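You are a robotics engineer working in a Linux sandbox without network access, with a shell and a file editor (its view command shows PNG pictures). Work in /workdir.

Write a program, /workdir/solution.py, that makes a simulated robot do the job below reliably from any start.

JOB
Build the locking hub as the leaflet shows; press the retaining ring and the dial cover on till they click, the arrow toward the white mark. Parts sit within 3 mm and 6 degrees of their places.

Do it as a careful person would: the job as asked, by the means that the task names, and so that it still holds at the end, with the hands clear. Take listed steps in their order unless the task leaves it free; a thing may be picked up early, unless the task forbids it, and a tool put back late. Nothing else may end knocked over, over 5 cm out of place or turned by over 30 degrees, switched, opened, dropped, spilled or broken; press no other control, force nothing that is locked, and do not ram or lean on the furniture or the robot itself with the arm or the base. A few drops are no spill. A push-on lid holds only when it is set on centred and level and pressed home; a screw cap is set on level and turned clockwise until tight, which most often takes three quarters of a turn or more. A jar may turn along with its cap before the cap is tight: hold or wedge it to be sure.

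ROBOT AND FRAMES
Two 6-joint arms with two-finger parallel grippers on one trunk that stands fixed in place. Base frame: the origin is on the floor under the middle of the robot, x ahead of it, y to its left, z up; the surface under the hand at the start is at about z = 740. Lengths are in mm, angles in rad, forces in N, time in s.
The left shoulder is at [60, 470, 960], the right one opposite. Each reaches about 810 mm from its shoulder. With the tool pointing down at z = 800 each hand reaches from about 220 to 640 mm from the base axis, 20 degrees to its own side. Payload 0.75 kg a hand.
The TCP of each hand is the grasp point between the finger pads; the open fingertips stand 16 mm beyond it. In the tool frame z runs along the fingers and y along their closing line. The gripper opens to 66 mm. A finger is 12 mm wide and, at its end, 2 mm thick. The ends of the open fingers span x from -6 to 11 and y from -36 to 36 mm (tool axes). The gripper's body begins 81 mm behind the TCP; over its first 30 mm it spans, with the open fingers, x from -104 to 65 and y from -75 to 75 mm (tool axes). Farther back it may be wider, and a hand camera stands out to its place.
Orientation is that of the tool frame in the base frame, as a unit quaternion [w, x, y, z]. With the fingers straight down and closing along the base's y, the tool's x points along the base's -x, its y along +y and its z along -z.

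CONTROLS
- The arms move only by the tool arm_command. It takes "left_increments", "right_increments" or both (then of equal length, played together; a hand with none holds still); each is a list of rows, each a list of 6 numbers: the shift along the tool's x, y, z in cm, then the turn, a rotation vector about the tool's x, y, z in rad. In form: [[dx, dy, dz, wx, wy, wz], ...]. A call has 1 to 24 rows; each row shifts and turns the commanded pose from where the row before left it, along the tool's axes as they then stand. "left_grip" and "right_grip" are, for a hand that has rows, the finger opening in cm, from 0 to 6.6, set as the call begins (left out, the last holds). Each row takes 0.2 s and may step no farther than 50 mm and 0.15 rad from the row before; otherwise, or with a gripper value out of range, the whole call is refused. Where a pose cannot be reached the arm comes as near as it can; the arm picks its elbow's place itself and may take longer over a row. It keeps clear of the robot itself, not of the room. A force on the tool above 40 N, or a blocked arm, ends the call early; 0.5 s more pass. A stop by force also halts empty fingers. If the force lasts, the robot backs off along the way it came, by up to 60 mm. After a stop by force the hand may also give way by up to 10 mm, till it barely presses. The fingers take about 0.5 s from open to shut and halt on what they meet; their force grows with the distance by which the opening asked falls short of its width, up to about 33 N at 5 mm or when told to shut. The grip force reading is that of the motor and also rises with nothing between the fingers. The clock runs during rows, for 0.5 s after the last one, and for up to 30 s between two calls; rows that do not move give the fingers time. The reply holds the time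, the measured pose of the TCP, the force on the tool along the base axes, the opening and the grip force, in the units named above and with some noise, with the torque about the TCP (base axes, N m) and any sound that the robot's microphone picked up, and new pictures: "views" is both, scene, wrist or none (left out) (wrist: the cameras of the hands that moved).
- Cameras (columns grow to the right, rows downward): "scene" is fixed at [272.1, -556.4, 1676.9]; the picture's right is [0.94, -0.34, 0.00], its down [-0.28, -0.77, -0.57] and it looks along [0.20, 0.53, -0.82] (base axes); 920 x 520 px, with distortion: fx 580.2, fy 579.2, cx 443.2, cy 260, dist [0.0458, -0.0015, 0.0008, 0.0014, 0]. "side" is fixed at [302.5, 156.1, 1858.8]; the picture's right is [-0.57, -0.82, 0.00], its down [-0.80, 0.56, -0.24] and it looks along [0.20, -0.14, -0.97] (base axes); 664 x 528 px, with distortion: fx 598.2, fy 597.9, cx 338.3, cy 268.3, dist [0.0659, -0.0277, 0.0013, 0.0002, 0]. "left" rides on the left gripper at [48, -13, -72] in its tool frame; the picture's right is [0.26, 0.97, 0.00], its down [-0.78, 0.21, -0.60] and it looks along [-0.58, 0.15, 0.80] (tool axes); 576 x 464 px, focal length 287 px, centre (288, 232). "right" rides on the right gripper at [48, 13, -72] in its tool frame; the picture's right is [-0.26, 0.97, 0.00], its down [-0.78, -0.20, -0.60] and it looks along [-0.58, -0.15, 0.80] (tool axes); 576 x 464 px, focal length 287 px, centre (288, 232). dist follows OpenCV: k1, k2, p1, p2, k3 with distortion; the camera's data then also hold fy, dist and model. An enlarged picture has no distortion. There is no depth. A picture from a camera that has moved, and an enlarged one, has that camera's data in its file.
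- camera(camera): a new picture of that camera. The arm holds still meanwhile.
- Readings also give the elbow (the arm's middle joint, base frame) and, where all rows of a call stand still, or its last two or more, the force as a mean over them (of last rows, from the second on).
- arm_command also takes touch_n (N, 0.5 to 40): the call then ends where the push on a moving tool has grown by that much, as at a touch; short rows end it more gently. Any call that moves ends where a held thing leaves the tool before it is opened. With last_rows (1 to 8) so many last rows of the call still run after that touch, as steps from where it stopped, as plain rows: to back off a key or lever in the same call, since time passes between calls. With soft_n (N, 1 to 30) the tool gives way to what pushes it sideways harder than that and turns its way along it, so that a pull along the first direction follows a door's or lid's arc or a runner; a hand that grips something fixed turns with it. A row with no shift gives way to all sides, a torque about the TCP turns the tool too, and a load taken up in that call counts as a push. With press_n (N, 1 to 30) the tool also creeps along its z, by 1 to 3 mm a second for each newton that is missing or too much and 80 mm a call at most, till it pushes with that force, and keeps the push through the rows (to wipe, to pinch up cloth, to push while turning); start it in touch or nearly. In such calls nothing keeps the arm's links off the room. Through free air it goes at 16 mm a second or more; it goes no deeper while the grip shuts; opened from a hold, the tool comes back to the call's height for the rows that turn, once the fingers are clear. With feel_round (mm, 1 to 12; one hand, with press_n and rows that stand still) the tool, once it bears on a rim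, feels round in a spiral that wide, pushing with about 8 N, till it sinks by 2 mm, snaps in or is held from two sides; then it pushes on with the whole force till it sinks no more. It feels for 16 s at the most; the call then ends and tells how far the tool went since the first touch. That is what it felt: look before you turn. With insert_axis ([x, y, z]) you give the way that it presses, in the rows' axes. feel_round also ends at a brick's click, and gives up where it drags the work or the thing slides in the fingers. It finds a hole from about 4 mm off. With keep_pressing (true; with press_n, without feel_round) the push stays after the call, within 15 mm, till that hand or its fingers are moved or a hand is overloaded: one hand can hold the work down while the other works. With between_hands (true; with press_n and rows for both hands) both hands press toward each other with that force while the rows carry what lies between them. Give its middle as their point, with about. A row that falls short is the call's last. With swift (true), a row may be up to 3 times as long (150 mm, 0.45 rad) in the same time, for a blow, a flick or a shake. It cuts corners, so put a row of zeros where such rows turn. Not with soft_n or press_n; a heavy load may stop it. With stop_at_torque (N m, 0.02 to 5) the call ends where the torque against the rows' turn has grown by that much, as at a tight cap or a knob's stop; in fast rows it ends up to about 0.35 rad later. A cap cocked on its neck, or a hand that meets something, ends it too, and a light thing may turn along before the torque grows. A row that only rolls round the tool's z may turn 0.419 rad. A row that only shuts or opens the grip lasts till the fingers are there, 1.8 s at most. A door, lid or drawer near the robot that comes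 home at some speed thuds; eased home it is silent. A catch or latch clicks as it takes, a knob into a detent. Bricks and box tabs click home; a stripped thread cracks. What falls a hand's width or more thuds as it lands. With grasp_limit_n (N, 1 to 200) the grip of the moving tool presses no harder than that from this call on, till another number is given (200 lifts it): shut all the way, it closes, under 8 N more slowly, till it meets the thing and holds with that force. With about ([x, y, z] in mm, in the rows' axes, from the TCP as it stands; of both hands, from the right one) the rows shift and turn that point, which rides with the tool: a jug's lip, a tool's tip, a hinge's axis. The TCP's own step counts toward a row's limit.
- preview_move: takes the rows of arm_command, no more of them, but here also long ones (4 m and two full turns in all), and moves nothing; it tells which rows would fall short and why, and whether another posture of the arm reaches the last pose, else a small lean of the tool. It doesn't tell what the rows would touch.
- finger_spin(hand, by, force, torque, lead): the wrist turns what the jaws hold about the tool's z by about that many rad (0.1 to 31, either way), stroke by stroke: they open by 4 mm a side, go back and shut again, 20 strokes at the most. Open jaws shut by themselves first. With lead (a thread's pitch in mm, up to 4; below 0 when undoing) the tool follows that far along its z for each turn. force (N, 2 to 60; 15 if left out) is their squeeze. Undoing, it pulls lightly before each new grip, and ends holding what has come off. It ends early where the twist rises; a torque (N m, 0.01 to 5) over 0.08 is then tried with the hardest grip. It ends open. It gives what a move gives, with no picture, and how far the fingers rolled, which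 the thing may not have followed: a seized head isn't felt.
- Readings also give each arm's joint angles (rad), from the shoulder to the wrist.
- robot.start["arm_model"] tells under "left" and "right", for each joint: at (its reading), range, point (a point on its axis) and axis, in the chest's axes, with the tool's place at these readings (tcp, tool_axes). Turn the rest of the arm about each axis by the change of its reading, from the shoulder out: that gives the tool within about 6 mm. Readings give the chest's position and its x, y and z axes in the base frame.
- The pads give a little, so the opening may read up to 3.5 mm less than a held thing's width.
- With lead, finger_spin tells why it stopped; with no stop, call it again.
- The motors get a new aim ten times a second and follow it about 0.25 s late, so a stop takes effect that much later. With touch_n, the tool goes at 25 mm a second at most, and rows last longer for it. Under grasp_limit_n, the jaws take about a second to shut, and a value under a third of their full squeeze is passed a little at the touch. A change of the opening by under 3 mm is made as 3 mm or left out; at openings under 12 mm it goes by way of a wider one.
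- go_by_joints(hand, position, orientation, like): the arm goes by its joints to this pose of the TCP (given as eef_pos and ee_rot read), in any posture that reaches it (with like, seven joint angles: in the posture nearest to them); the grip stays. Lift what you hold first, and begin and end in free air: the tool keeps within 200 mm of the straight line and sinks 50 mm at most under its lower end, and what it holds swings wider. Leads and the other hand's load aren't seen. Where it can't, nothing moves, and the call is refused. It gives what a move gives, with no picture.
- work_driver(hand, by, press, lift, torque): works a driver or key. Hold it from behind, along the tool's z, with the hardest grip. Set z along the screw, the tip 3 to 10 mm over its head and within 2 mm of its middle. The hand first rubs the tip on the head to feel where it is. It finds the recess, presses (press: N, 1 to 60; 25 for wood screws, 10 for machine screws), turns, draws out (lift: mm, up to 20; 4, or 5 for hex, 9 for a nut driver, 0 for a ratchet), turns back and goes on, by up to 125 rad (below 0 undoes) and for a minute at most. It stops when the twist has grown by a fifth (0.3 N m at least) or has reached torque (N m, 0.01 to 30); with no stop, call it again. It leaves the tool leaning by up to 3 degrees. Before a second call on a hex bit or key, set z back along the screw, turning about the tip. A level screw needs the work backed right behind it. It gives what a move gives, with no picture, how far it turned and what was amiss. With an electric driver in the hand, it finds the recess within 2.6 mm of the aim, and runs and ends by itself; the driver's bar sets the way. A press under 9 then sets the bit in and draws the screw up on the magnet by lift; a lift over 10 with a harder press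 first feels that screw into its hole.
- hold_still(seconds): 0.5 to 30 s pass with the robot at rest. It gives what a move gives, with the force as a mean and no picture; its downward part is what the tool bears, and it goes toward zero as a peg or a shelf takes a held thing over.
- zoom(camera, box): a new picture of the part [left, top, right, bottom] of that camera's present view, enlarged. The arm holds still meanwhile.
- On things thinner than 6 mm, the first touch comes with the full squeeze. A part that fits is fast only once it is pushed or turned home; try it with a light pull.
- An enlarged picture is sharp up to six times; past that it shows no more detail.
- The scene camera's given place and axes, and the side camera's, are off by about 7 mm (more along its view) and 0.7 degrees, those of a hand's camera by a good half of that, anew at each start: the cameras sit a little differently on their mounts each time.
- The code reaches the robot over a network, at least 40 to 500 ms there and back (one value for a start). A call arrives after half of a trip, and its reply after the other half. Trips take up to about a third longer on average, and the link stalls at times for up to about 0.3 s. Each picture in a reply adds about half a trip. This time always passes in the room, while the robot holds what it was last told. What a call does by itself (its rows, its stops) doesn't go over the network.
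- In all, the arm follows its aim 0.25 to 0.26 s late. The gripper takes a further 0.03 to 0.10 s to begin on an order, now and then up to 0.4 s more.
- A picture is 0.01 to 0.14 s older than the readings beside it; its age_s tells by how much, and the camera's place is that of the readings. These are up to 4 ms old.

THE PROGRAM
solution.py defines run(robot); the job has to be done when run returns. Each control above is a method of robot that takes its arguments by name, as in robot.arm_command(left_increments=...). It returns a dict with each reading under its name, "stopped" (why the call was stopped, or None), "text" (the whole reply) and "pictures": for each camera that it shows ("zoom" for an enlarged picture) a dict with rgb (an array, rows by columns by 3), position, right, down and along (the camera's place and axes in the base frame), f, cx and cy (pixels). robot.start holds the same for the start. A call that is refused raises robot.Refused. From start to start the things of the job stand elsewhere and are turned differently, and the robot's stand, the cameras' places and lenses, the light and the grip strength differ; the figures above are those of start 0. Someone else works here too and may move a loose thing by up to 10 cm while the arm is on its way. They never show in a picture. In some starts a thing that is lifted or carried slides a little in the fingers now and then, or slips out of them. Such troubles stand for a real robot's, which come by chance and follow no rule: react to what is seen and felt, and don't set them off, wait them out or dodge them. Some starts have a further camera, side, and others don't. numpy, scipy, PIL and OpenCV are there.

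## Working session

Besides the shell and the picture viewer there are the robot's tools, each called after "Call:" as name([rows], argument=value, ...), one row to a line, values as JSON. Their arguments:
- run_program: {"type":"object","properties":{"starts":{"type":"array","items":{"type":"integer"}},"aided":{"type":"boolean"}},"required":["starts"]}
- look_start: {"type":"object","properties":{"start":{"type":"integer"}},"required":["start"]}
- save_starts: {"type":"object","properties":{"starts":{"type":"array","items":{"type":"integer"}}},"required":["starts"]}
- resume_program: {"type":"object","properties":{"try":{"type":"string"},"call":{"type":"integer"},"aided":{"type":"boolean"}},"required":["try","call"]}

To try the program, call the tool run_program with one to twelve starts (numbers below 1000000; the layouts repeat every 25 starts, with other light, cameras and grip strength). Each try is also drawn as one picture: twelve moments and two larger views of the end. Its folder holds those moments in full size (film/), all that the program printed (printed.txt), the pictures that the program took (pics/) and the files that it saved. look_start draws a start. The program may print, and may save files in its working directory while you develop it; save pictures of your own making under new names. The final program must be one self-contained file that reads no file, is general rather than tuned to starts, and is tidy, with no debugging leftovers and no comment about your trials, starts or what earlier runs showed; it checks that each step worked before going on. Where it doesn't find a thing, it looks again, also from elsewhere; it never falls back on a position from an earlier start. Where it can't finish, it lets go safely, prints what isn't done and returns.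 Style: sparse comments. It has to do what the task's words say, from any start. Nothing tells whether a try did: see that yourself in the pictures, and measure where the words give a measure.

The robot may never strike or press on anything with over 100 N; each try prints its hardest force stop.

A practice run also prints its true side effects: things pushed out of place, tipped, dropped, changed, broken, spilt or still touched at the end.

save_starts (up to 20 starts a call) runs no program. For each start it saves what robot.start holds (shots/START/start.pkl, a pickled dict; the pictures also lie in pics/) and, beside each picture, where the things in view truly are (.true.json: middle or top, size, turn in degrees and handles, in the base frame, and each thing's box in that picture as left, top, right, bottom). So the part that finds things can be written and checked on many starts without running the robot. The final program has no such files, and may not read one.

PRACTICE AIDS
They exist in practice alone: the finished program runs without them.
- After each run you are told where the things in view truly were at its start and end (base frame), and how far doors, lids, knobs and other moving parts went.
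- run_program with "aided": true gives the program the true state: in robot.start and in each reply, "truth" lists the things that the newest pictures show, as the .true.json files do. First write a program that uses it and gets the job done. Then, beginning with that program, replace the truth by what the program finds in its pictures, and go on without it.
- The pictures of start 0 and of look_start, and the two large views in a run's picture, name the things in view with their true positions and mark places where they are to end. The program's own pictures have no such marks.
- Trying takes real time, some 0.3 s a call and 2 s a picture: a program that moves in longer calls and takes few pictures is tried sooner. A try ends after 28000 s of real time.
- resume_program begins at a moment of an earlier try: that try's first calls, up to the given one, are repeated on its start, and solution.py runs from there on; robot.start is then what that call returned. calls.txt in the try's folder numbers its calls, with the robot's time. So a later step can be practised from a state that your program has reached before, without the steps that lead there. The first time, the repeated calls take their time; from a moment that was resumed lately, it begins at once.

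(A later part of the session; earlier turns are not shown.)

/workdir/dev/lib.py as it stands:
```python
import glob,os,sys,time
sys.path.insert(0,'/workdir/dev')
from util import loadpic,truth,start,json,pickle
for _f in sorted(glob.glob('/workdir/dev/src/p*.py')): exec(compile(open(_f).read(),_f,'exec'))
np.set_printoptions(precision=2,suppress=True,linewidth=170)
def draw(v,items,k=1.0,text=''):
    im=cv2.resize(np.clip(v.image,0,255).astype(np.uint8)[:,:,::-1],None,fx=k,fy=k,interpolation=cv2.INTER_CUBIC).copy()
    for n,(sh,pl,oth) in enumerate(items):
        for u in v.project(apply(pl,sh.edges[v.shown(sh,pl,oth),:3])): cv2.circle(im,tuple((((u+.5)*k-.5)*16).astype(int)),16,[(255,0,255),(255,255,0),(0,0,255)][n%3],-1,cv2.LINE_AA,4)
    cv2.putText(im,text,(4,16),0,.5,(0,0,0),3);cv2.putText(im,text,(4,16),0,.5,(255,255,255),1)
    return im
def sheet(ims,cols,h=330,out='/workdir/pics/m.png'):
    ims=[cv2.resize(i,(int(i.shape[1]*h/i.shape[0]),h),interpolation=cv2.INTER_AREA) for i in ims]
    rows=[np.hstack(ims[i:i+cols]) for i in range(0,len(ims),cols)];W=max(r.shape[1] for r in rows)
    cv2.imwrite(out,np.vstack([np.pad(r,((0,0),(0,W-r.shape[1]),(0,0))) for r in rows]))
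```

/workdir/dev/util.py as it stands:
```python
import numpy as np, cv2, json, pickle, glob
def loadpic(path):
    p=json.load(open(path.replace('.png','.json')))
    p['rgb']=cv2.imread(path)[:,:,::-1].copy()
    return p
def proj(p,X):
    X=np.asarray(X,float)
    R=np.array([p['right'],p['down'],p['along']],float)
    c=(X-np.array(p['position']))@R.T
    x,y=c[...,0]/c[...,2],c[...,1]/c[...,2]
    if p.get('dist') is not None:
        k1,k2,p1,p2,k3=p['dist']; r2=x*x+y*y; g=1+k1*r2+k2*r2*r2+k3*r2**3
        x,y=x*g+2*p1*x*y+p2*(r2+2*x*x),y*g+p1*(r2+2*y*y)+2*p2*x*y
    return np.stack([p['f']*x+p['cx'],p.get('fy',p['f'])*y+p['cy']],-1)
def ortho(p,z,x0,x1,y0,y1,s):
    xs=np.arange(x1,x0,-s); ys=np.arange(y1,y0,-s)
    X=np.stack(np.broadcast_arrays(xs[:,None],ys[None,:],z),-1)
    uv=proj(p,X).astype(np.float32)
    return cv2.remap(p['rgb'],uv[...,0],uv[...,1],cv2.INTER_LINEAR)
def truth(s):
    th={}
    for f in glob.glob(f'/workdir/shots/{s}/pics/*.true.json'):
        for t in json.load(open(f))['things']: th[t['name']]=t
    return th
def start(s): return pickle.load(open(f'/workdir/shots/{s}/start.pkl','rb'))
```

```bash
cd /workdir/dev; head -c 29000 src/p5.py
```

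```text
FIELDS = [(x, y) for x in (370, 630) for y in (-440, -100, 240)]
RETRIES = [(0, 0, 0), (0, 0, 0), (0.8, 0, 1.5), (-0.8, 0, -1.5), (0, 0.8, -1.5), (0, -0.8, 1.5)]
EASIEST_FIRST = (COVER, RETURN_SPRING, WASHER, RING, DIAL_SPRING, CUP, CLUTCH, GEAR)
SWINGS = (0, 0.5, -0.5)


class Scout(Planner):
    """Finds the hub and the parts."""

    def __init__(self, robot):
        super().__init__({side: Hand(robot, side) for side in ('left', 'right')}, make_parts())
        self.robot, self.right = robot, self.hands['right']
        self.done = []
        self.camera_errors = {}
        self.hub_sag = np.eye(4)

    def park(self, hand, aside=-0.1):
        home = hand.facing(hand.shoulder + (230, aside * hand.shoulder[1], 30), 0)
        if norm(hand.offset(home)) > 40:
            self.travel(hand, home)

    def use(self, hand):
        for other in self.hands.values():
            if other is not hand:
                self.park(other)

    def peer(self, hand, at, distance, swing=0.0):
        """Brings the open hand to where its camera looks down on a point."""
        lean = np.interp(norm(at[:2] - hand.shoulder[:2]), (400, 750), (-5 * DEG, 25 * DEG))
        self.use(hand)
        self.travel(hand, hand.facing(at, lean, swing) @ pose((12, 0, -distance)))
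        if hand.width < 65:
            hand.grip(66)

    def fixed_views(self):
        """Views of the table from the fixed cameras, each with the middle of the field that it covers."""
        cameras = [name for name in ('side', 'scene') if name in self.robot.start['pictures']]
        for aside in (-0.1, 0.35):
            for hand in self.hands.values():
                self.park(hand, aside)
            for name in cameras:
                whole = self.robot.start['pictures'][name]
                error, table, views = pose(self.camera_errors.get(name, (0, 0, 0))), table_colour(whole), []
                for x, y in FIELDS:
                    box = View(whole).box([(x + u, y + v, TABLE + z) for u in (-170, 170) for v in (-210, 210) for z in (0, 50)])
                    views.append((View(self.robot.zoom(camera=name, box=box)['pictures']['zoom'], error, table), (x, y)))
                yield name, views

    def sweep(self):
        """Views of the table from the hands' cameras."""
        for y in range(-520, 400, 150):
            hand = self.hands['left' if y > 0 else 'right']
            for x in (300, 450, 600):
                self.peer(hand, np.array([x, y, TABLE]), 190)
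                yield None, [(hand.look(), (x + 60, y))]

    def genuine(self, view, shape, place):
        """Whether a find is the thing itself, and neither its picture on the leaflet nor something like it."""
        if shape is CUP:
            face = view.colours(place, np.vstack([circle(radius, 0)[:, :3] for radius in (17, 22, 27)])).sum(1)
            if len(face) < 20 or np.percentile(face, 12) < 0.45 * np.percentile(face, 70):
                return False
        if shape is HUB or abs(apply(inv(self.hub), place[:3, 3])[:2]).max() < 125:
            return True
        if place[2, 3] < TABLE + shape.height - 20 or view.bare_share(shape, place) < 0.28:
            return False
        if shape in (RING, DIAL_SPRING):
            ring, spring = (view.locate(like, place, 6, (8, 8, 8, 0.12))[0] for like in (RING, DIAL_SPRING))
            return (ring > spring - 0.07) == (shape is RING)
        return True

    def spot(self, shape, height, views, taken=(), doubted=()):
        """The place of a shape in some views, if it shows there."""
        leads = [(fit, view, guess) for view, field in views for fit, guess in view.scan(shape, np.r_[field, height], (150, 190))
                 if all(norm(guess[:2, 3] - place[:2, 3]) > radius for place, radius in taken)]
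        best = 0.4 if shape.period else 0.53, None
        for _, view, guess in sorted(leads, key=lambda lead: -lead[0] / (1 + (lead[2][0, 3] > 720)))[:20]:
            score, place = view.locate(shape, guess, 10, (5, 5, 3, 0.12))
            score -= 0.12 * sum(norm((place - other)[:2, 3]) < 20 for other in doubted)
            if score > best[0] and view.has_colour(shape, place) and self.genuine(view, shape, place):
                best = score, place
            if best[0] > (0.55 if shape.period else 0.68):
                break
        return best[1]

    def survey(self, outlooks, wanted):
        """Looks for all that has no known place, until the wanted parts are found."""
        for camera, views in outlooks:
            if self.hub is None or camera and camera not in self.camera_errors:
                self.anchor(camera, views)
            if self.hub is None:
                continue
            for part in sorted(self.parts, key=lambda part: EASIEST_FIRST.index(part.shape)):
                if part.place is None:
                    taken = [(self.hub, 75)] + [(other.place, other.shape.radius) for other in self.parts if other.place is not None]
                    height = TABLE + part.shape.height + (12 if part.shape.height < 6 else 3)
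                    part.place = self.spot(part.shape, height, views, taken, part.doubted)
            if camera:
                self.map_board(views)
            if all(part.place is not None for part in wanted):
                return

    def anchor(self, camera, views):
        """Finds the hub, and by it the error of a fixed camera."""
        seen = self.spot(HUB, TABLE + 90, views)
        if seen is not None and self.hub is None:
            self.measure_hub(seen)
        if seen is not None and self.hub is not None and camera:
            self.camera_errors[camera] = (*(self.hub - seen)[:2, 3], 0)
            for view, _ in views:
                view.camera = pose(self.camera_errors[camera]) @ view.camera

    def map_board(self, views):
        posts = {tuple(post) for post in self.board}
        for view, field in views:
            image, known = view.plan(np.r_[field, TABLE + 10], (150, 180), 15)
            cells = np.argwhere(known & view.is_board(image))
            posts |= {(*(field + 15 * (cell - (10, 12))), 11, TABLE + 10) for cell in cells}
        self.board = np.array(sorted(posts)).reshape(-1, 4)

    def measure_hub(self, guess):
        """Finds the hub and its white mark from close by. The hub's x axis points at the mark."""
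        hand = self.right
        for swing in SWINGS:
            self.peer(hand, guess[:3, 3] - (12, 0, 0), 110, swing)
            view = hand.look()
            score, place = view.locate(HUB, level(guess), 60, (15, 15, 15, 0.1), heights=(0, 8, -8))
            if score > 0.55:
                guess = hand.level_by(place, view)
                marked = max((guess @ spin(turn) for turn in sixths(0)), key=lambda m: whiteness(view, m))
                if whiteness(view, marked) > 25:
                    self.hub, self.hub_sag = marked, hand.sag
                    return

    def stack(self):
        return [(part.shape, part.place) for part in self.done]

    def see_hub(self, view, hidden_by=()):
        """Measures the hub anew if enough of it is in sight."""
        shape = COVERED_HUB if any(other is COVER for other, _ in hidden_by) else STUDDED_HUB
        score, place = view.locate(shape, self.hub, 12, (5, 5, 5, 0.03), [*hidden_by, *self.stack()], turn=0.05)
        if score > 0.45:
            self.hub = self.right.level_by(place, view)
            self.hub_sag = self.right.sag
        return score > 0.45

    def seated(self, part):
        return self.hub @ pose((0, 0, part.seat), (0, 0, part.turns[0]))

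    def see(self, hand, part, reach, turn=None):
        """Measures a part where it lies."""
        if not hand.overlooks(part.place):
            return
        view = hand.look(part.shape.hull(part.place, reach))
        afresh, wide = turn is None, reach > 20
        score, place = view.locate(part.shape, part.place, reach, (12, 12, 12, 0.12) if wide else (4, 4, 4, 0.04),
                                   turn=turn, heights=(0, 8, -8) if wide else (0,))
        likely = not afresh or (score > 0.72 or view.has_colour(part.shape, place)) and self.genuine(view, part.shape, place)
        if score < 0.5 or not likely:
            part.doubted += [part.place] * afresh
            part.place = None
            raise Again(f'the {part.name} is not where it was')
        if part.shape is COVER and afresh:
            place = view.locate(DIAL, place, 2, (0.3, 0.3, 0.3, 0.002))[1]
        place = hand.level_by(place, view) if tilt(place) < (7 if wide else 3) * DEG else place
        if part.shape in (WASHER, RING) and afresh:
            score, rails = view.locate(RAILS, raised(place, -part.shape.height), 3, (1, 1, 0.5, 0.005), [(part.shape, place)])
            part.ways = ACROSS_RAILS if score > 0.3 else ANY_WAY
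            place = place @ spin(heading(inv(place) @ rails))
        part.place = place

    def see_neighbours(self, hand, part):
        for other in self.parts:
            if other is not part and other not in self.done and other.place is not None:
                if norm((other.place - part.place)[:2, 3]) < other.shape.radius + part.shape.radius + 45:
                    view = hand.look(other.shape.hull(other.place, 20))
                    score, place = view.locate(other.shape, other.place, 20, (8, 8, 8, 0.1), [(part.shape, part.place)])
                    other.place = place if score > 0.55 else other.place

    def see_held(self, hand, view):
        part, grip = hand.held
        others = [(HUB, self.hub)] + self.stack()
        score, place = view.locate(part.shape, hand.at @ grip, 4, (2, 2, 2, 0.05), others, turn=0.06)
        if score < 0.6:
            for angle in (0, -0.2, 0.2, -0.4, 0.4):
                pivoted = hand.at @ pose((0, 0, 12), (0, angle, 0)) @ pose((0, 0, -12)) @ grip
                rival, there = view.locate(part.shape, pivoted, 10, (4, 4, 4, 0.1), others, turn=0.3)
                if rival - 0.12 > score:
                    score, place = rival - 0.12, there
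        if score < 0.4:
            raise Again(f'the {part.name} has slipped')
        hand.held = part, inv(hand.at) @ place

    def see_seat(self, part):
        """Where a part lies in the hub, relative to its seat; None if it isn't seen there."""
        hand, part.place = self.right, None
        for swing in SWINGS:
            self.peer(hand, self.hub[:3, 3], 70 + max(0, part.seat), swing)
            view = hand.look((STUDDED_HUB if part.shape is COVER else HUB).hull(self.hub, 15))
            if not self.see_hub(view, [(part.shape, self.seated(part))]):
                continue
            others, best = [(HUB, self.hub)] + self.stack(), 0.55
            for height in np.arange(0, part.entry - part.seat + 6, 5):
                score, place = view.locate(part.shape, raised(self.seated(part), height), 8, (3, 3, 3, 0.08), others, turn=0.1)
                if score > best and self.genuine(view, part.shape, place):
                    best, part.place = score, place
                if best > 0.7:
                    break
            if part.place is not None:
                return inv(self.seated(part)) @ part.place

    def rummage(self, part):
        """Looks for a part on the hub and its plate, at any height and slant."""
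        hand, best = self.right, 0.6
        slants = [(0, 0, 0)] + [(x, y, 0) for x, y in around(0.45, 6)]
        for swing in SWINGS:
            self.peer(hand, self.hub[:3, 3] - (30, 0, 40), 190, swing)
            view = hand.look(apply(self.hub, circle(150, -50)[:, :3]))
            self.see_hub(view)
            for slant in slants:
                guess = pose(self.hub[:3, 3] + part.shape.height * UP, slant)
                place = view.locate(part.shape, guess, 125, (10, 10, 10, 0.2), heights=(-56, -74, -38, -20, 0))[1]
                score = view.score(part.shape, place, [(STUDDED_HUB, self.hub)])
                if score > best and view.has_colour(part.shape, place) and self.genuine(view, part.shape, place):
                    best, part.place = score, place
                if best > 0.72:
                    break
            if part.place is not None:
                return


class Job(Scout):
    def approach(self, part):
        """Looks at a part and brings a hand over it; gives the plan for it."""
        hand = self.plan(part)[0]
        self.peer(hand, part.place[:3, 3], 100)
        self.see(hand, part, 50)
        self.see_neighbours(hand, part)
        for _ in range(3):
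            hand, grasp, spot = self.plan(part)
            if grasp is None:
                raise Failed(f'the {part.name} is out of reach')
            self.use(hand)
            if part.shape is COVER and spot is None:
                # The cover will hide the hub, so that is measured first in the same posture.
                self.travel(hand, raised(self.hub, part.entry + 10) @ grasp)
                self.see_hub(hand.look(STUDDED_HUB.hull(self.hub)))
            expected = strain(hand, part.place @ grasp)
            back = np.interp(grasp[2, 0], (-0.8, -0.5), (45, 0))
            self.travel(hand, raised(part.place @ grasp, part.depth + 34 - back / 3) @ pose((0, 0, -back)))
            hand.grip(part.opening(grasp))
            self.see(hand, part, 30, 0.2)
            if strain(hand, part.place @ grasp) < expected + 8:
                break
        return hand, grasp, spot

    def pick(self, hand, part, grasp):
        def goal(height):
            return raised(part.place @ grasp, height)

        hand.move(goal(part.depth + 15))
        hand.descend(goal(part.depth + 7))
        self.see(hand, part, 7, 0.05)
        hand.descend(goal(0), part.depth, 0.6 if part.width > 60 else 1.0)
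        self.see(hand, part, 4, 0.05)
        if -hand.offset(goal(0))[2] < 3.3:
            hand.held = part, inv(hand.at) @ part.place
            hand.grip(0)
            if abs(hand.width + 1.5 - part.span(grasp)) < 3.5:
                hand.rise(30)
                if hand.overlooks(hand.at @ hand.held[1]):
                    self.see_held(hand, hand.look(part.shape.hull(hand.at @ hand.held[1], 8)))
                return
            hand.release(part.opening(grasp))
        part.missed.append(hand.at[:3, 1])
        raise Again(f'the {part.name} was not gripped well')

    def put_down(self, hand, spot):
        part, grip = hand.held
        self.travel(hand, raised(spot, 40) @ inv(grip), raised(spot, 15) @ inv(grip))
        hand.descend(raised(spot, -20) @ inv(grip), firm=5)
        height = (hand.at @ grip - spot)[2, 3]
        if height > 12:
            self.board = np.vstack([self.board, (*spot[:2, 3], part.shape.radius, TABLE + height)])
            raise Again(f'there is no room for the {part.name}')
        hand.release(part.opening(inv(grip)))
        hand.rise(35)
        part.place, part.missed = level(part.place), []
        part.ways = ANY_WAY if part.ways is ACROSS_RAILS else part.ways

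    def set_aside(self, hand):
        part, grip = hand.held
        posts = self.posts(part)
        spots = [pose((x, y, TABLE + part.shape.height), (0, 0, turn)) for x, y in self.free_spots(part, posts) for turn in ANY_WAY]
        self.put_down(hand, min(spots, key=lambda spot: self.cost(hand, spot @ inv(grip), 66, posts)))

    def fetch(self, part):
        """Ends with the part in the right hand, held so that it can go in."""
        for _ in range(4):
            hand, grasp, spot = self.approach(part)
            self.pick(hand, part, grasp)
            if spot is None:
                return
            self.put_down(hand, spot)
        raise Again(f'the {part.name} was not brought to the hub')

    def watch(self):
        """Measures the hub and the held part in one picture; gives the part's pose in the hub's frame."""
        hand = self.right
        part, grip = hand.held
        view = hand.look(np.vstack([apply(self.hub, circle(55, 0)[:, :3]), part.shape.hull(hand.at @ grip, 5)]))
        self.see_held(hand, view)
        if part.shape is not COVER:
            self.see_hub(view, [(part.shape, hand.at @ hand.held[1])])
        return inv(self.hub) @ hand.at @ hand.held[1]

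    def insert(self, part):
        hand = self.right
        turn = self.best_turn(part, inv(hand.held[1]))[1]
        hand.sag = self.hub_sag
        shift = np.eye(4)

        def goal(height):
            return self.hub @ pose((0, 0, height), (0, 0, turn)) @ shift @ inv(hand.held[1])

        self.travel(hand, goal(part.entry + 34))
        for x, y, twist in RETRIES:
            shift = pose((x, y, 0), (0, 0, twist * DEG))
            self.watch()
            if strain(hand, goal(part.entry)) > 40:
                break
            hand.move(goal(part.entry + 16))
            hand.descend(goal(part.entry + 7))
            self.watch()
            hand.descend(goal(part.release), part.entry - part.release, firm=7.5)
            now = self.watch()
            if now[2, 3] < part.release + 3 and tilt(now) < 8 * DEG:
                if part.shape is COVER:
                    self.press()
                hand.release(hand.width + 6)
                return hand.rise(35)
            hand.rise(part.entry + 30 - now[2, 3])
        raise Again(f'the {part.name} does not go in')

    def push(self, part):
        """Presses a part down with the fingertips."""
        hand = self.right
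        hand.grip(part.push)
        over = raised(self.hub, part.handle)
        grasp = min((part.grasp(way, lean) for way in ANY_WAY for lean in LEANS[LEANS >= 0]),
                    key=lambda g: strain(hand, raised(over, part.seat) @ g))
        tips = apply(grasp, [(x, 0, 16) for x in (-1.45, 8.1)])
        grasp = pose(-tips[tips[:, 2].argmin()]) @ grasp
        self.travel(hand, raised(over, max(0, (part.place - self.hub)[2, 3]) + 22) @ grasp)
        if part.shape is not COVER:
            self.see_hub(hand.look(HUB.hull(self.hub, 15)), [(part.shape, part.place)])
        hand.descend(raised(self.hub, part.handle + part.seat - 4) @ grasp, 10, firm=8)
        if part.clicks:
            self.press()
        hand.rise(35)

    def press(self):
        hand = self.right
        for force in (10, 15, 20, 24, 28, 31, 34, 35):
            if hand.clicked or hand.reply['stopped']:
                break
            hand.press(force)

    def is_home(self, part):
        """Checks a part that is in the hub, and pushes it down if it sits too high."""
        if part.shape is RING and part.place is not None and not self.right.clicked:
            self.push(part)
        for pushes in range(3):
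            off = self.see_seat(part)
            if off is None or norm(off[:2, 3]) > 5:
                return False
            last = pushes == 2 or part.push is None
            level_with_seat = abs(off[2, 3]) < (3 if last else 2) and tilt(off) < (6 if last else 3) * DEG
            if level_with_seat and (self.right.clicked or not part.clicks):
                if part.shape is COVER and abs(heading(off)) > 6 * DEG:
                    raise Failed('the arrow does not point at the white mark')
                part.place = self.seated(part)
                return True
            if last:
                return False
            self.push(part)

    def recover(self):
        for hand in self.hands.values():
            if hand.tool[2, 3] < TABLE + 170:
                hand.rise(40)
            if hand.held:
                self.set_aside(hand)

    def fit(self, part):
        self.right.clicked = False
        for attempt in range(8):
            try:
                if attempt:
                    self.recover()
                if part.place is None:
                    self.survey(self.fixed_views(), [part])
                if part.place is None and attempt and self.is_home(part):
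                    return
                if part.place is None:
                    self.rummage(part)
                if part.place is None:
                    self.survey(self.sweep(), [part])
                if part.place is None:
                    raise Failed(f'the {part.name} was not found')
                self.fetch(part)
                self.insert(part)
                if self.is_home(part):
                    return
                print(f'Trying again: the {part.name} is not home.')
            except Again as trouble:
                print(f'Trying again: {trouble}.')
        raise Failed(f'the {part.name} could not be fitted')

    def build(self):
        self.survey(self.fixed_views(), self.parts)
        if self.hub is None:
            self.survey(self.sweep(), self.parts)
        if self.hub is None:
            raise Failed('the hub and its white mark were not found')
        for part in self.parts[len(self.done):]:
            self.fit(part)
            self.done.append(part)

    def withdraw(self):
        """Sets down what is held and takes the hands away."""
        for _ in range(3):
            try:
                self.recover()
                for hand in self.hands.values():
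                    self.park(hand)
                return
            except (Again, self.robot.Refused) as trouble:
                print(f'While withdrawing: {trouble}.')


def whiteness(view, hub):
    """How much the white mark stands out on the hub's rim and side where this pose has it."""
    stripes = [[(r, 0, 0) for r in range(42, 48)]] + [[(50, 0, -z) for z in range(3, 22, 2)]] * int(apply(inv(hub), view.eye)[0] > 60)
    total = 0
    for stripe in stripes:
        colours = [view.colours(hub @ spin(angle), stripe) for angle in (0, 0.17, -0.17)]
        if min(map(len, colours)) > 2:
            middle, left, right = (np.median(c.min(1)) for c in colours)
            total += middle - max(left, right)
    return total


def run(robot):
    job = Job(robot)
    try:
        job.build()
    except (Failed, Again, robot.Refused) as trouble:
        print(f'Stopped: {trouble}. Not fitted:', ', '.join(part.name for part in job.parts[len(job.done):]))
    job.withdraw()
```

```bash
cd /workdir/dev; tail -c +29001 src/p5.py; cat dbg.py; cat mk.sh brief.sh res.sh
```

```text
import pickle,functools,time,os,traceback
np.set_printoptions(precision=2,suppress=True,linewidth=170)
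_VIS=[];_S={'n':0,'job':None,'calls':0}
_NAMES={id(v):k for k,v in list(globals().items()) if isinstance(v,Shape)}
def _log(*a):
    with open('log.txt','a') as f: print(*a,file=f)
_loc=View.locate
def _locate(self,shape,guess,reach,spread,others=(),**k):
    t=time.time();s,m=_loc(self,shape,guess,reach,spread,others,**k)
    if not hasattr(self,'png'): self.png=cv2.imencode('.jpg',self.image.astype(np.uint8),[1,98,cv2.IMWRITE_JPEG_SAMPLING_FACTOR,cv2.IMWRITE_JPEG_SAMPLING_FACTOR_444])[1]
    d={a:b for a,b in self.__dict__.items() if a not in('image','clear','cache')};d['clear']=np.packbits(self.clear)
    with open('vis.pkl','ab') as f: pickle.dump(dict(view=d,shape=_NAMES[id(shape)],guess=guess,reach=reach,spread=spread,others=[(_NAMES[id(a)],b) for a,b in others],k=k,score=s,place=m,call=_S['calls']),f)
    if 'mute' in _S: _S['mute'].append('%.2f'%s);_S['n']+=1;return s,m
    _log('   v%d %s r%g %.2f'%(_S['n'],_NAMES[id(shape)],reach,s),m[:3,3].round(1),'d',(m-guess)[:3,3].round(1),'tilt',(m[:2,2]/DEG).round(1),'yaw %.1f %.1fs'%(heading(m)/DEG,time.time()-t));_S['n']+=1
    return s,m
View.locate=_locate
def _wrap(cls,name,post=None):
    f=getattr(cls,name)
    def g(self,*a,**k):
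        if post is None: _log('%d'%_S['calls'],name,*[getattr(x,'name',getattr(x,'side','')) for x in a])
        c=_S['calls'];r=f(self,*a,**k)
        if post: _log('  %d'%_S['calls'],name,'(%d)'%(_S['calls']-c),post(self,r,*a))
        return r
    setattr(cls,name,g)
def _pose(m): return '%s tilt %s yaw %.1f'%(m[:3,3].round(1),(m[:2,2]/DEG).round(1),heading(m)/DEG)
_wrap(Job,'see_seat',lambda s,r,p:'None' if r is None else _pose(r))
_print=print
def print(*a,**k):
    _print(*a,**k)
    if not k: _log(_S['calls'],'PRINT',*a)
for _n in ('pick','put_down','insert','push','recover','survey','fit','rummage','withdraw'):
    if hasattr(Job,_n): _wrap(Job,_n)
def _surv(s,r,*a):
    if s.hub is None: return 'no hub'
    T=s.robot.truth;return 'hub %s board %d '%(s.hub[:3,3].round(),len(s.board))+' '.join('%s %s'%(p.name.split()[0],None if p.place is None else (p.place[:2,3]-(T[p.name]['centre'][:2] if p.name in T else 0)).round()) for p in s.parts)
_wrap(Job,'survey',_surv)
_spot=Scout.spot
def _sp(s,*a):
    _S['mute']=[];r=_spot(s,*a);m=_S.pop('mute');_S.setdefault('sp',[]).append('%s %s'%(_NAMES[id(a[0])],'/'.join(m)))
    return r
Scout.spot=_sp
_mb=Scout.map_board
def _mbb(s,v): _mb(s,v);_log('  spot',_S['n'],*_S.pop('sp',[]))
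Scout.map_board=_mbb
def _watch(s,r):
    p=s.right.held[0];t=s.robot.truth.get(p.name)
    if t:
        m=s.hub@r;sh=p.shape;c=apply(m,(0,0,(sh.tubes[:,5].max()-sh.height)/2));ray=c-apply(s.right.at,(48,13,-72))
        with open('bias.txt','a') as f: print(p.name.replace(' ','_'),*(c-s.hub[:3,3]).round(2),*t['centre'],*ray.round(1),file=f)
    return _pose(r)
_wrap(Job,'watch',_watch)
_wrap(Planner,'plan',lambda s,r,p:'None' if r[1] is None else '%s lean %.0f q %s spot %s'%(r[0].side,np.arccos(-r[1][2,2])/DEG,r[0].inverse(r[0].aimed(p.place@r[1])),None if r[2] is None else r[2][:2,3]))
_wrap(Hand,'calibrate',lambda s,r,*a:s.mount)
_TR=[]
_de=Hand.descend;_st=Arm.steer
def _descend(s,g,*a,**k):
    _S['g']=g;_TR[:]=['%.1f,%.1f,%.0f'%tuple(-s.offset(g))];_S['quiet']=1;r=_de(s,g,*a,**k);_S['quiet']=0
    _log('  %d descend'%_S['calls'],r,' '.join(_TR));s.robot.flush();return r
def _steer(s,*a):
    _st(s,*a);_TR.append('%.1f,%.1f,%.0f'%tuple(-s.offset(_S['g']))+('(F%.0f)'%s.force[2] if s.force[2]>4.5 else ''))
Hand.descend=_descend;Arm.steer=_steer
_wrap(Arm,'press',lambda s,r,f:'%s F %s at %s %s'%(f,s.mean_force(),s.tool[:3,3],s.reply['stopped']))
_wrap(Arm,'grip',lambda s,r,w:'%.0f -> %.1f'%(w,s.width))
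class _Robot:
    def __init__(s,r): s.r=r;s.start=r.start;s.Refused=r.Refused;s.now={};s.truth={t['name']:t for t in _things(r.start)}
    def flush(s):
        for t in s.now.values():
            o=s.truth.get(t['name']);k=lambda t:(t.get('centre',t.get('middle')),t.get('yaw'),t.get('tilt'))
            if o and k(o)!=k(t): _log('      T',t['name'],*k(t))
            s.truth[t['name']]=t
    def __getattr__(s,n):
        def f(**k):
            _S['calls']+=1;r=getattr(s.r,n)(**k)
            for l in r['text'].split('\n'):
                if any(w in l for w in('sound','click','thud','heard','stopped in','fell short','left the','short')): _log('  %d !!'%_S['calls'],l[:230])
            s.now.update({t['name']:t for t in _things(r)})
            if not _S.get('quiet'): s.flush()
            return r
        return f
def _things(r):
    t=r.get('truth') or []
    return t.get('things',[]) if isinstance(t,dict) else t
def _save(job):
    r=job.right.reply if job.right.reply['time_s']>=job.hands['left'].reply['time_s'] else job.hands['left'].reply
    J={k:v for k,v in job.__dict__.items() if k not in('robot','right','hands','parts','done','survey')}
    d=dict(J=J,done=len(job.done),calls=_S['calls'],parts=[(p.place,p.ways is ACROSS_RAILS) for p in job.parts],start=job.robot.start,
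           hands={s:{k:v for k,v in h.__dict__.items() if k in('aim','sag','mount')} for s,h in job.hands.items()})
    pickle.dump(d,open('state_%d.pkl'%_S['calls'],'wb'))
_fit=Job.fit
def _fit2(s,p):
    if p is s.parts[len(s.done)]: _save(s)
    return _fit(s,p)
Job.fit=_fit2
_init=Scout.__init__
def _init2(s,robot):
    d=_S.get('state')
    if d is None: return _init(s,robot)
    now=robot.start;robot.start=d['start'];_init(s,robot);s.__dict__.update(d['J']);s.done=s.parts[:d['done']];_S['calls']=d['calls']
    for p,(m,r) in zip(s.parts,d['parts']):
        p.place=m
        if r: p.ways=ACROSS_RAILS
    for k,h in s.hands.items(): h.read(now);h.__dict__.update(d['hands'][k])
    sv=s.survey
    def once(*a): s.survey=sv
    s.survey=once
Scout.__init__=_init2
import json
_CFG=json.load(open('/workdir/dev/cfg.json'))
_run=run
def run(robot):
    if _CFG.get('noside'): robot.start['pictures'].pop('side',None)
    if _CFG.get('exec'): exec(open('/workdir/dev/'+_CFG['exec']).read(),globals())
    if robot.start['time_s']>0: _S['state']=pickle.load(open(open('/workdir/dev/resume.txt').read().strip(),'rb'))
    try: _run(_Robot(robot))
    except Exception: _log(traceback.format_exc());print(traceback.format_exc()[-400:])
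#!/bin/sh
cd /workdir/dev; cat src/p*.py "$@" > ../solution.py
#!/bin/bash
# brief.sh RUNPREFIX [fromline]: main lines of a log
for d in /workdir/runs/$1*; do echo "== $d"; grep -E '^[0-9]+ |plan|!!|watch|see_seat|press|descend False|survey|Error|Failed|Again' $d/log.txt | sed -E 's/descend False.* ([^ ]+ [^ ]+ [^ ]+)$/descend False .. \1/' | cut -c1-${W:-150}; done
#!/bin/bash
# res.sh RUNPREFIX CALL
ls /workdir/runs/$1*/state_$2.pkl > /workdir/dev/resume.txt && cat /workdir/dev/resume.txt && cd /workdir/dev && ./mk.sh dbg.py
```

```bash
cd /workdir/dev; ls ../runs | tail -20; awk '/^547 /{f=1} f' ../runs/038_start16/log.txt | cut -c1-220 | head -90
```

```text
035_start7
035_start8
035_start9
036_start10
036_start11
036_start14
036_start17
036_start2
036_start8
037_start12
037_start13
037_start15
037_start17
037_start6
037_start8
038_start12
038_start16
038_start18
038_start19
038_start42
547 fit dial cover
  547 plan (0) right lean 0 q [ 0.09 -0.38  0.63  0.06  1.27 -0.94] spot [ 580. -420.]
   v364 COVER r50 0.70 [ 641.  -416.5  775.9] d [ 1.9 -6.7 -1.7] tilt [ 0.  -0.2] yaw 58.0 1.1s
   v365 DIAL r2 0.72 [ 641.1 -416.6  776.1] d [ 0.1 -0.1  0.1] tilt [ 0.1 -0.2] yaw -121.2 0.1s
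  549 plan (0) right lean 44 q [-0.12 -0.53  1.1   0.85  0.88  1.46] spot None
   v366 STUDDED_HUB r12 0.74 [559.6 -32.8 833.1] d [2.9 6.3 0.4] tilt [-3.4 -1.3] yaw -177.3 0.3s
  556 grip (1) 31 -> 30.9
   v367 COVER r30 0.76 [ 643.2 -427.2  771.9] d [  2.  -10.3  -4.2] tilt [-3.7  1.5] yaw -127.7 0.4s
557 pick right dial cover 
  561 descend True 1.2,1.4,8 0.3,0.3,5 -0.1,0.7,3 -0.0,0.6,1
   v368 COVER r7 0.83 [ 636.8 -427.2  771. ] d [-1.9 -1.8 -0.8] tilt [-0.6  0.6] yaw -125.1 0.1s
  569 descend True 2.0,2.2,19 0.5,1.1,15 0.3,1.1,10 -0.6,0.2,9 -1.8,0.4,4 -1.6,0.0,2 2.1,-0.3,3 0.2,-0.7,-1
   v369 COVER r4 0.84 [ 636.6 -427.   770.9] d [ 0.2 -0.2 -0.1] tilt [0.1 0. ] yaw -125.2 0.1s
      T dial cover [640.0, -419.0, 766.0] -34.0 0
  571 grip (1) 0 -> 13.5
      T dial cover [635.0, -419.0, 786.0] -34.0 1
      T dial cover [634.0, -419.0, 786.0] -34.0 1
   v370 COVER r4 0.86 [ 631.6 -426.5  792.3] d [ 0.1 -0.6 -0. ] tilt [0.8 0.2] yaw -127.4 0.2s
573 insert dial cover
      T dial cover [628.0, -273.0, 837.0] 92.0 52
      T dial spring [559.0, -49.0, 843.0] -172.0 0
      T cam cup [560.0, -50.0, 834.0] 172.0 0
      T dial cover [583.0, -95.0, 864.0] -121.0 20
      T dial cover [566.0, -51.0, 882.0] -90.0 2
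   v371 COVER r4 0.76 [558.5 -35.4 893.9] d [ 1.8 -0.  -2.5] tilt [-2.7  1.3] yaw -178.2 0.1s
  577 watch (1) [-2.5  1.4 61.5] tilt [ 2.6 -1.4] yaw -1.0
      T dial cover [563.0, -47.0, 882.0] -89.0 3
  586 descend True 0.5,1.3,13 1.3,0.8,16 1.2,0.8,15 0.4,1.3,13 0.1,0.3,9 -0.0,0.2,7 -0.3,-0.5,3 -0.3,-0.6,3 -0.3,-0.6,-0
      T dial cover [562.0, -49.0, 870.0] -89.0 3
   v372 COVER r4 0.76 [555.7 -34.3 881.7] d [ 0.1  0.2 -0.7] tilt [-0.1 -0.6] yaw -176.9 0.1s
  587 watch (1) [ 0.3  0.1 49.3] tilt [0.1 0.6] yaw 0.3
  600 descend False -0.3,-0.4,20 0.4,-0.1,19 0.8,0.6,17 1.2,1.0,17 0.0,-1.1,13 -0.4,-0.1,12 -0.2,0.4,12 0.3,0.8,11 -1.0,0.1,6 0.2,-0.3,5 -0.2,-0.4,3 -0.2,-0.3,3 -0.1,0.1,3(F5) 0.4,0.9,3(F10)
      T dial cover [563.0, -49.0, 854.0] -89.0 3
      T dial cover [563.0, -49.0, 854.0] -89.0 4
   v373 COVER r4 0.76 [556.1 -33.4 865.9] d [-0.5 -0.5  0.6] tilt [0.3 0.2] yaw -177.8 0.1s
  601 watch (1) [-0.2 -0.7 33.4] tilt [-0.3 -0.2] yaw -0.6
      T cam cup [560.0, -49.0, 834.0] 172.0 0
      T dial cover [563.0, -47.0, 896.0] -89.0 4
      T dial cover [563.0, -47.0, 897.0] -89.0 4
   v374 COVER r4 0.72 [556.7 -32.9 909.9] d [-0.  -0.3 -0.1] tilt [ 0.4 -0.3] yaw -177.7 0.1s
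  603 watch (1) [-0.8 -1.2 77.5] tilt [-0.4  0.3] yaw -0.5
      T dial cover [562.0, -49.0, 877.0] -89.0 4
  607 descend True -0.0,-0.4,7 -0.0,-0.5,5 0.4,-0.3,3 0.1,-1.1,-0
      T dial cover [563.0, -49.0, 870.0] -89.0 3
   v375 COVER r4 0.76 [555.9 -34.6 882.1] d [-0.   0.5 -0. ] tilt [ 0.2 -0.4] yaw -177.4 0.1s
  608 watch (1) [ 0.1  0.5 49.7] tilt [-0.2  0.4] yaw -0.2
  615 descend False 0.0,-0.6,20 0.0,-0.4,17 0.4,0.4,14 1.1,0.5,12 -0.2,0.1,7 -0.5,0.1,6 -0.2,0.4,4 0.0,0.3,3(F8)
      T dial cover [562.0, -49.0, 853.0] -89.0 3
   v376 COVER r4 0.77 [555.6 -33.8 865.3] d [-0.3 -0.1  0.2] tilt [ 0.3 -0.6] yaw -177.1 0.1s
  616 watch (1) [ 0.3 -0.4 32.9] tilt [-0.3  0.6] yaw 0.2
      T dial cover [562.0, -49.0, 895.0] -88.0 3
      T dial cover [562.0, -48.0, 895.0] -88.0 4
   v377 COVER r4 0.74 [555.4 -34.  908.4] d [0.1 0.6 0.1] tilt [ 0.1 -0.4] yaw -176.6 0.1s
  618 watch (1) [ 0.5 -0.2 76. ] tilt [-0.1  0.4] yaw 0.6
      T dial cover [563.0, -47.0, 879.0] -87.0 3
  621 descend True 0.7,2.3,9 0.2,-0.2,3 -0.0,-0.8,1
      T dial cover [562.0, -51.0, 871.0] -87.0 4
   v378 COVER r4 0.76 [554.9 -35.9 883.3] d [-0.2 -0.8 -0.1] tilt [0.1 0.6] yaw -175.4 0.1s
  622 watch (1) [ 1.1  1.6 50.8] tilt [-0.2 -0.6] yaw 1.9
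  633 descend False -0.2,-1.5,21 -0.3,-1.4,17 -0.2,-1.5,15 0.4,0.3,16 0.9,1.1,15 0.3,1.4,14 0.0,-0.8,11 0.3,-1.5,9 0.6,0.3,8 -0.1,0.1,4 0.0,0.2,4 0.1,0.3,3(F8)
      T dial cover [562.0, -49.0, 853.0] -87.0 4
   v379 COVER r4 0.78 [555.3 -33.4 865.5] d [0.1 0.3 0.1] tilt [ 0.4 -0.4] yaw -175.5 0.1s
  634 watch (1) [ 0.6 -0.8 33.1] tilt [-0.3  0.4] yaw 1.7
      T dial cover [561.0, -50.0, 889.0] -87.0 4
      T dial cover [560.0, -50.0, 889.0] -87.0 4
   v380 COVER r4 0.77 [553.8 -35.3 902.4] d [-0.2 -0.5  0.1] tilt [0.6 0.2] yaw -175.3 0.1s
  636 watch (1) [ 2.2  1.  69.9] tilt [-0.6 -0.2] yaw 2.0
      T dial cover [563.0, -50.0, 877.0] -90.0 4
  641 descend True -0.5,-1.6,7 -0.1,-0.6,4 1.1,2.9,3 1.5,2.4,2 0.6,0.7,-0
      T dial cover [564.0, -48.0, 870.0] -90.0 3
   v381 COVER r4 0.76 [557.5 -33.4 881.8] d [ 0.3  0.2 -0.1] tilt [0.1 0.2] yaw -178.9 0.1s
  642 watch (1) [-1.6 -0.7 49.4] tilt [-0.1 -0.2] yaw -1.6
  650 descend False 0.8,0.8,20 -0.2,-0.5,17 -0.2,-0.6,15 -0.6,-0.8,10 0.3,0.5,7 0.1,0.1,5 0.2,0.2,5 0.2,0.2,5 -0.2,0.8,4(F11)
      T dial spring [560.0, -49.0, 843.0] -172.0 0
      T dial cover [563.0, -49.0, 855.0] -91.0 3
   v382 COVER r4 0.75 [556.4 -33.3 866. ] d [-0.3  0.2 -0.1] tilt [-0.2  0.5] yaw -179.5 0.1s
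  651 watch (1) [-0.5 -0.9 33.5] tilt [ 0.2 -0.5] yaw -2.2
      T cam cup [561.0, -49.0, 834.0] 172.0 0
      T dial cover [565.0, -47.0, 894.0] -91.0 3
      T dial cover [565.0, -48.0, 894.0] -91.0 3
   v383 COVER r4 0.73 [558.  -32.7 907.4] d [ 0.  -0.2  0.1] tilt [-0.5  0.4] yaw -179.7 0.1s
  653 watch (1) [-2.1 -1.3 75. ] tilt [ 0.5 -0.4] yaw -2.4
      T dial cover [563.0, -50.0, 880.0] -90.0 3
  659 descend True 0.1,0.3,10 0.5,-0.9,9 1.1,0.1,9 0.3,0.6,5 -0.3,0.1,2 -0.8,-0.5,-3
      T dial cover [562.0, -50.0, 868.0] -90.0 3
      T dial cover [562.0, -50.0, 867.0] -90.0 3
   v384 COVER r4 0.76 [555.1 -35.2 879.4] d [-0.   0.1 -0.2] tilt [ 0.2 -0.3] yaw -178.6 0.1s
  660 watch (1) [ 0.9  1.  46.9] tilt [-0.2  0.3] yaw -1.4
  669 descend False -0.8,-0.4,17 -0.8,-0.5,16 0.5,0.8,14 0.1,0.2,11 0.0,-0.3,9 0.2,-0.0,8 0.4,-0.3,7 0.0,-0.5,4 0.3,-0.0,4 0.2,0.4,4(F10)
      T dial cover [564.0, -50.0, 855.0] -91.0 2
```

```bash
cd /workdir/dev; cat stats.py; cat vis.py; cat st.py; cat ed.py; grep -n -B12 -A8 '!!.*stopped' ../runs/038_start12/log.txt | cut -c1-220
```

```text
import glob,re,sys,collections,numpy as np
# last watch heights per part, first-look scores
W=collections.defaultdict(list);S=collections.defaultdict(list);E=collections.defaultdict(list)
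for f in sorted(sum([glob.glob(f'/workdir/runs/{p}*/log.txt') for p in sys.argv[1:]],[])):
    part=None;last=None
    for l in open(f):
        m=re.match(r'\d+ fit (.*)',l)
        if m: part=m.group(1).strip()
        m=re.search(r'watch \(\d\) \[(.*?)\]',l)
        if m: last=float(m.group(1).split()[2])
        m=re.search(r'see_seat \(\d+\) \[(.*?)\]',l)
        if m:
            E[part].append(float(m.group(1).split()[2]))
            if last is not None: W[part].append(last);last=None
        m=re.search(r'v\d+ (\w+) r50 ([\d.]+)',l)
        if m: S[m.group(1)].append(float(m.group(2)))
for k in W: print(k,'release',np.percentile(W[k],[0,25,50,75,100]).round(1),'seat',np.percentile(E[k],[0,25,50,75,100]).round(1))
for k in S: print(k,*['%.2f'%x for x in sorted(S[k])[:12]],'n',len(S[k]))
from lib import *
def load(run):
    L=[];f=open(glob.glob(f'/workdir/runs/{run}*/vis.pkl')[0],'rb')
    while True:
        try: L.append(pickle.load(f))
        except EOFError: return L
def view(r):
    v=View.__new__(View);v.__dict__.update(r['view']);v.image=cv2.imdecode(v.png,1).astype(np.float32);v.cache={}
    v.clear=np.unpackbits(v.clear)[:v.image.shape[0]*v.image.shape[1]].reshape(v.image.shape[:2]);return v
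def oth(r): return [(globals()[a],b) for a,b in r['others']]
def show(r,n,place=None):
    return draw(view(r),[(globals()[r['shape']],r['place'] if place is None else place,oth(r))],text='%s %s %.2f'%(n,r['shape'],r['score']))
if __name__=='__main__':
    L=load(sys.argv[1]);ids=[]
    for a in sys.argv[2:]:
        ids+=list(range(int(a.split(':')[0]),int(a.split(':')[1])+1)) if ':' in a else [int(a)]
    ids=[i for i in ids if i<len(L)]
    sheet([show(L[i],i) for i in ids],min(4,len(ids)) if len(ids)>6 else min(3,len(ids)),320 if len(ids)>6 else 440)
from lib import *
import pickle
class FR:
    def __init__(s,st): s.start=st
def job(run,call):
    d=pickle.load(open(glob.glob(f'/workdir/runs/{run}*/state_{call}.pkl')[0],'rb'))
    s=Job(FR(d['start']));s.__dict__.update(d['J']);s.done=s.parts[:d['done']]
    for p,(m,r) in zip(s.parts,d['parts']):
        p.place=m
        if r: p.ways=ACROSS_RAILS
    for k,h in s.hands.items(): h.__dict__.update(d['hands'][k])
    return s
def sub(f,a,b):
    s=open(f).read();assert s.count(a)==1,(f,a,s.count(a));open(f,'w').write(s.replace(a,b))
def cut(f,a,b,new=''):
    s=open(f).read();assert s.count(a)==1,(f,a,s.count(a));i=s.index(a);j=s.index(b,i+1) if b else len(s);open(f,'w').write(s[:i]+new+s[j:])
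103-  146 grip (1) 66 -> 66.0
104-   v384 GEAR r30 0.83 [647.5 109.4 778.2] d [-1.   0.8 -0.8] tilt [ 1.3 -0.2] yaw -1.3 0.2s
105-147 pick left drive gear 
106-  150 descend True -0.5,0.1,8 0.3,-0.0,3 1.7,-0.6,1
107-   v385 GEAR r7 0.82 [648.7 109.1 778.1] d [-0.1 -0.1 -0.1] tilt [ 0.2 -0.1] yaw -1.4 0.2s
108-  158 descend True 1.8,-0.5,19 0.4,0.3,14 0.8,0.0,14 1.0,-0.5,12 -0.2,0.2,9 -1.6,1.2,3 -0.9,1.3,0 -0.3,1.0,-3
109-   v386 GEAR r4 0.78 [649.  109.1 778.4] d [ 0.2 -0.   0.3] tilt [-0.  0.] yaw -1.3 0.1s
110-      T drive gear [648.0, 106.0, 763.0] 57.0 0
111-  160 grip (1) 0 -> 50.3
112-      T drive gear [644.0, 109.0, 767.0] 57.0 2
113-   v387 GEAR r4 0.77 [646.4 112.1 783. ] d [-0.5  1.4 -0.6] tilt [ 1.6 -0.9] yaw -1.2 0.2s
114-162 put_down left 
115:  163 !! stopped in row 3 (left hand): the force on the tool passed its limit at 40 N (the readings are from after the stop); the commanded pose is now the measured one
116-      T drive gear [639.0, 106.0, 768.0] 56.0 0
117-163 PRINT Trying again: the arm was stopped on its way.
118-163 recover
119-      T drive gear [639.0, 108.0, 802.0] 57.0 1
120-164 put_down left 
121-      T drive gear [320.0, -117.0, 759.0] 12.0 2
122-  168 descend False 2.5,5.4,30 1.4,3.1,26 0.7,1.3,25 1.0,-0.4,25(F6)
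123-      T drive gear [317.0, -123.0, 754.0] 12.0 2
```

```bash
cd /workdir/dev; cat lib.py; python vis.py 038_start16 366 371 372 373 376 379
```

```text
import glob,os,sys,time
sys.path.insert(0,'/workdir/dev')
from util import loadpic,truth,start,json,pickle
for _f in sorted(glob.glob('/workdir/dev/src/p*.py')): exec(compile(open(_f).read(),_f,'exec'))
np.set_printoptions(precision=2,suppress=True,linewidth=170)
def draw(v,items,k=1.0,text=''):
    im=cv2.resize(np.clip(v.image,0,255).astype(np.uint8)[:,:,::-1],None,fx=k,fy=k,interpolation=cv2.INTER_CUBIC).copy()
    for n,(sh,pl,oth) in enumerate(items):
        for u in v.project(apply(pl,sh.edges[v.shown(sh,pl,oth),:3])): cv2.circle(im,tuple((((u+.5)*k-.5)*16).astype(int)),16,[(255,0,255),(255,255,0),(0,0,255)][n%3],-1,cv2.LINE_AA,4)
    cv2.putText(im,text,(4,16),0,.5,(0,0,0),3);cv2.putText(im,text,(4,16),0,.5,(255,255,255),1)
    return im
def sheet(ims,cols,h=330,out='/workdir/pics/m.png'):
    ims=[cv2.resize(i,(int(i.shape[1]*h/i.shape[0]),h),interpolation=cv2.INTER_AREA) for i in ims]
    rows=[np.hstack(ims[i:i+cols]) for i in range(0,len(ims),cols)];W=max(r.shape[1] for r in rows)
    cv2.imwrite(out,np.vstack([np.pad(r,((0,0),(0,W-r.shape[1]),(0,0))) for r in rows]))
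```

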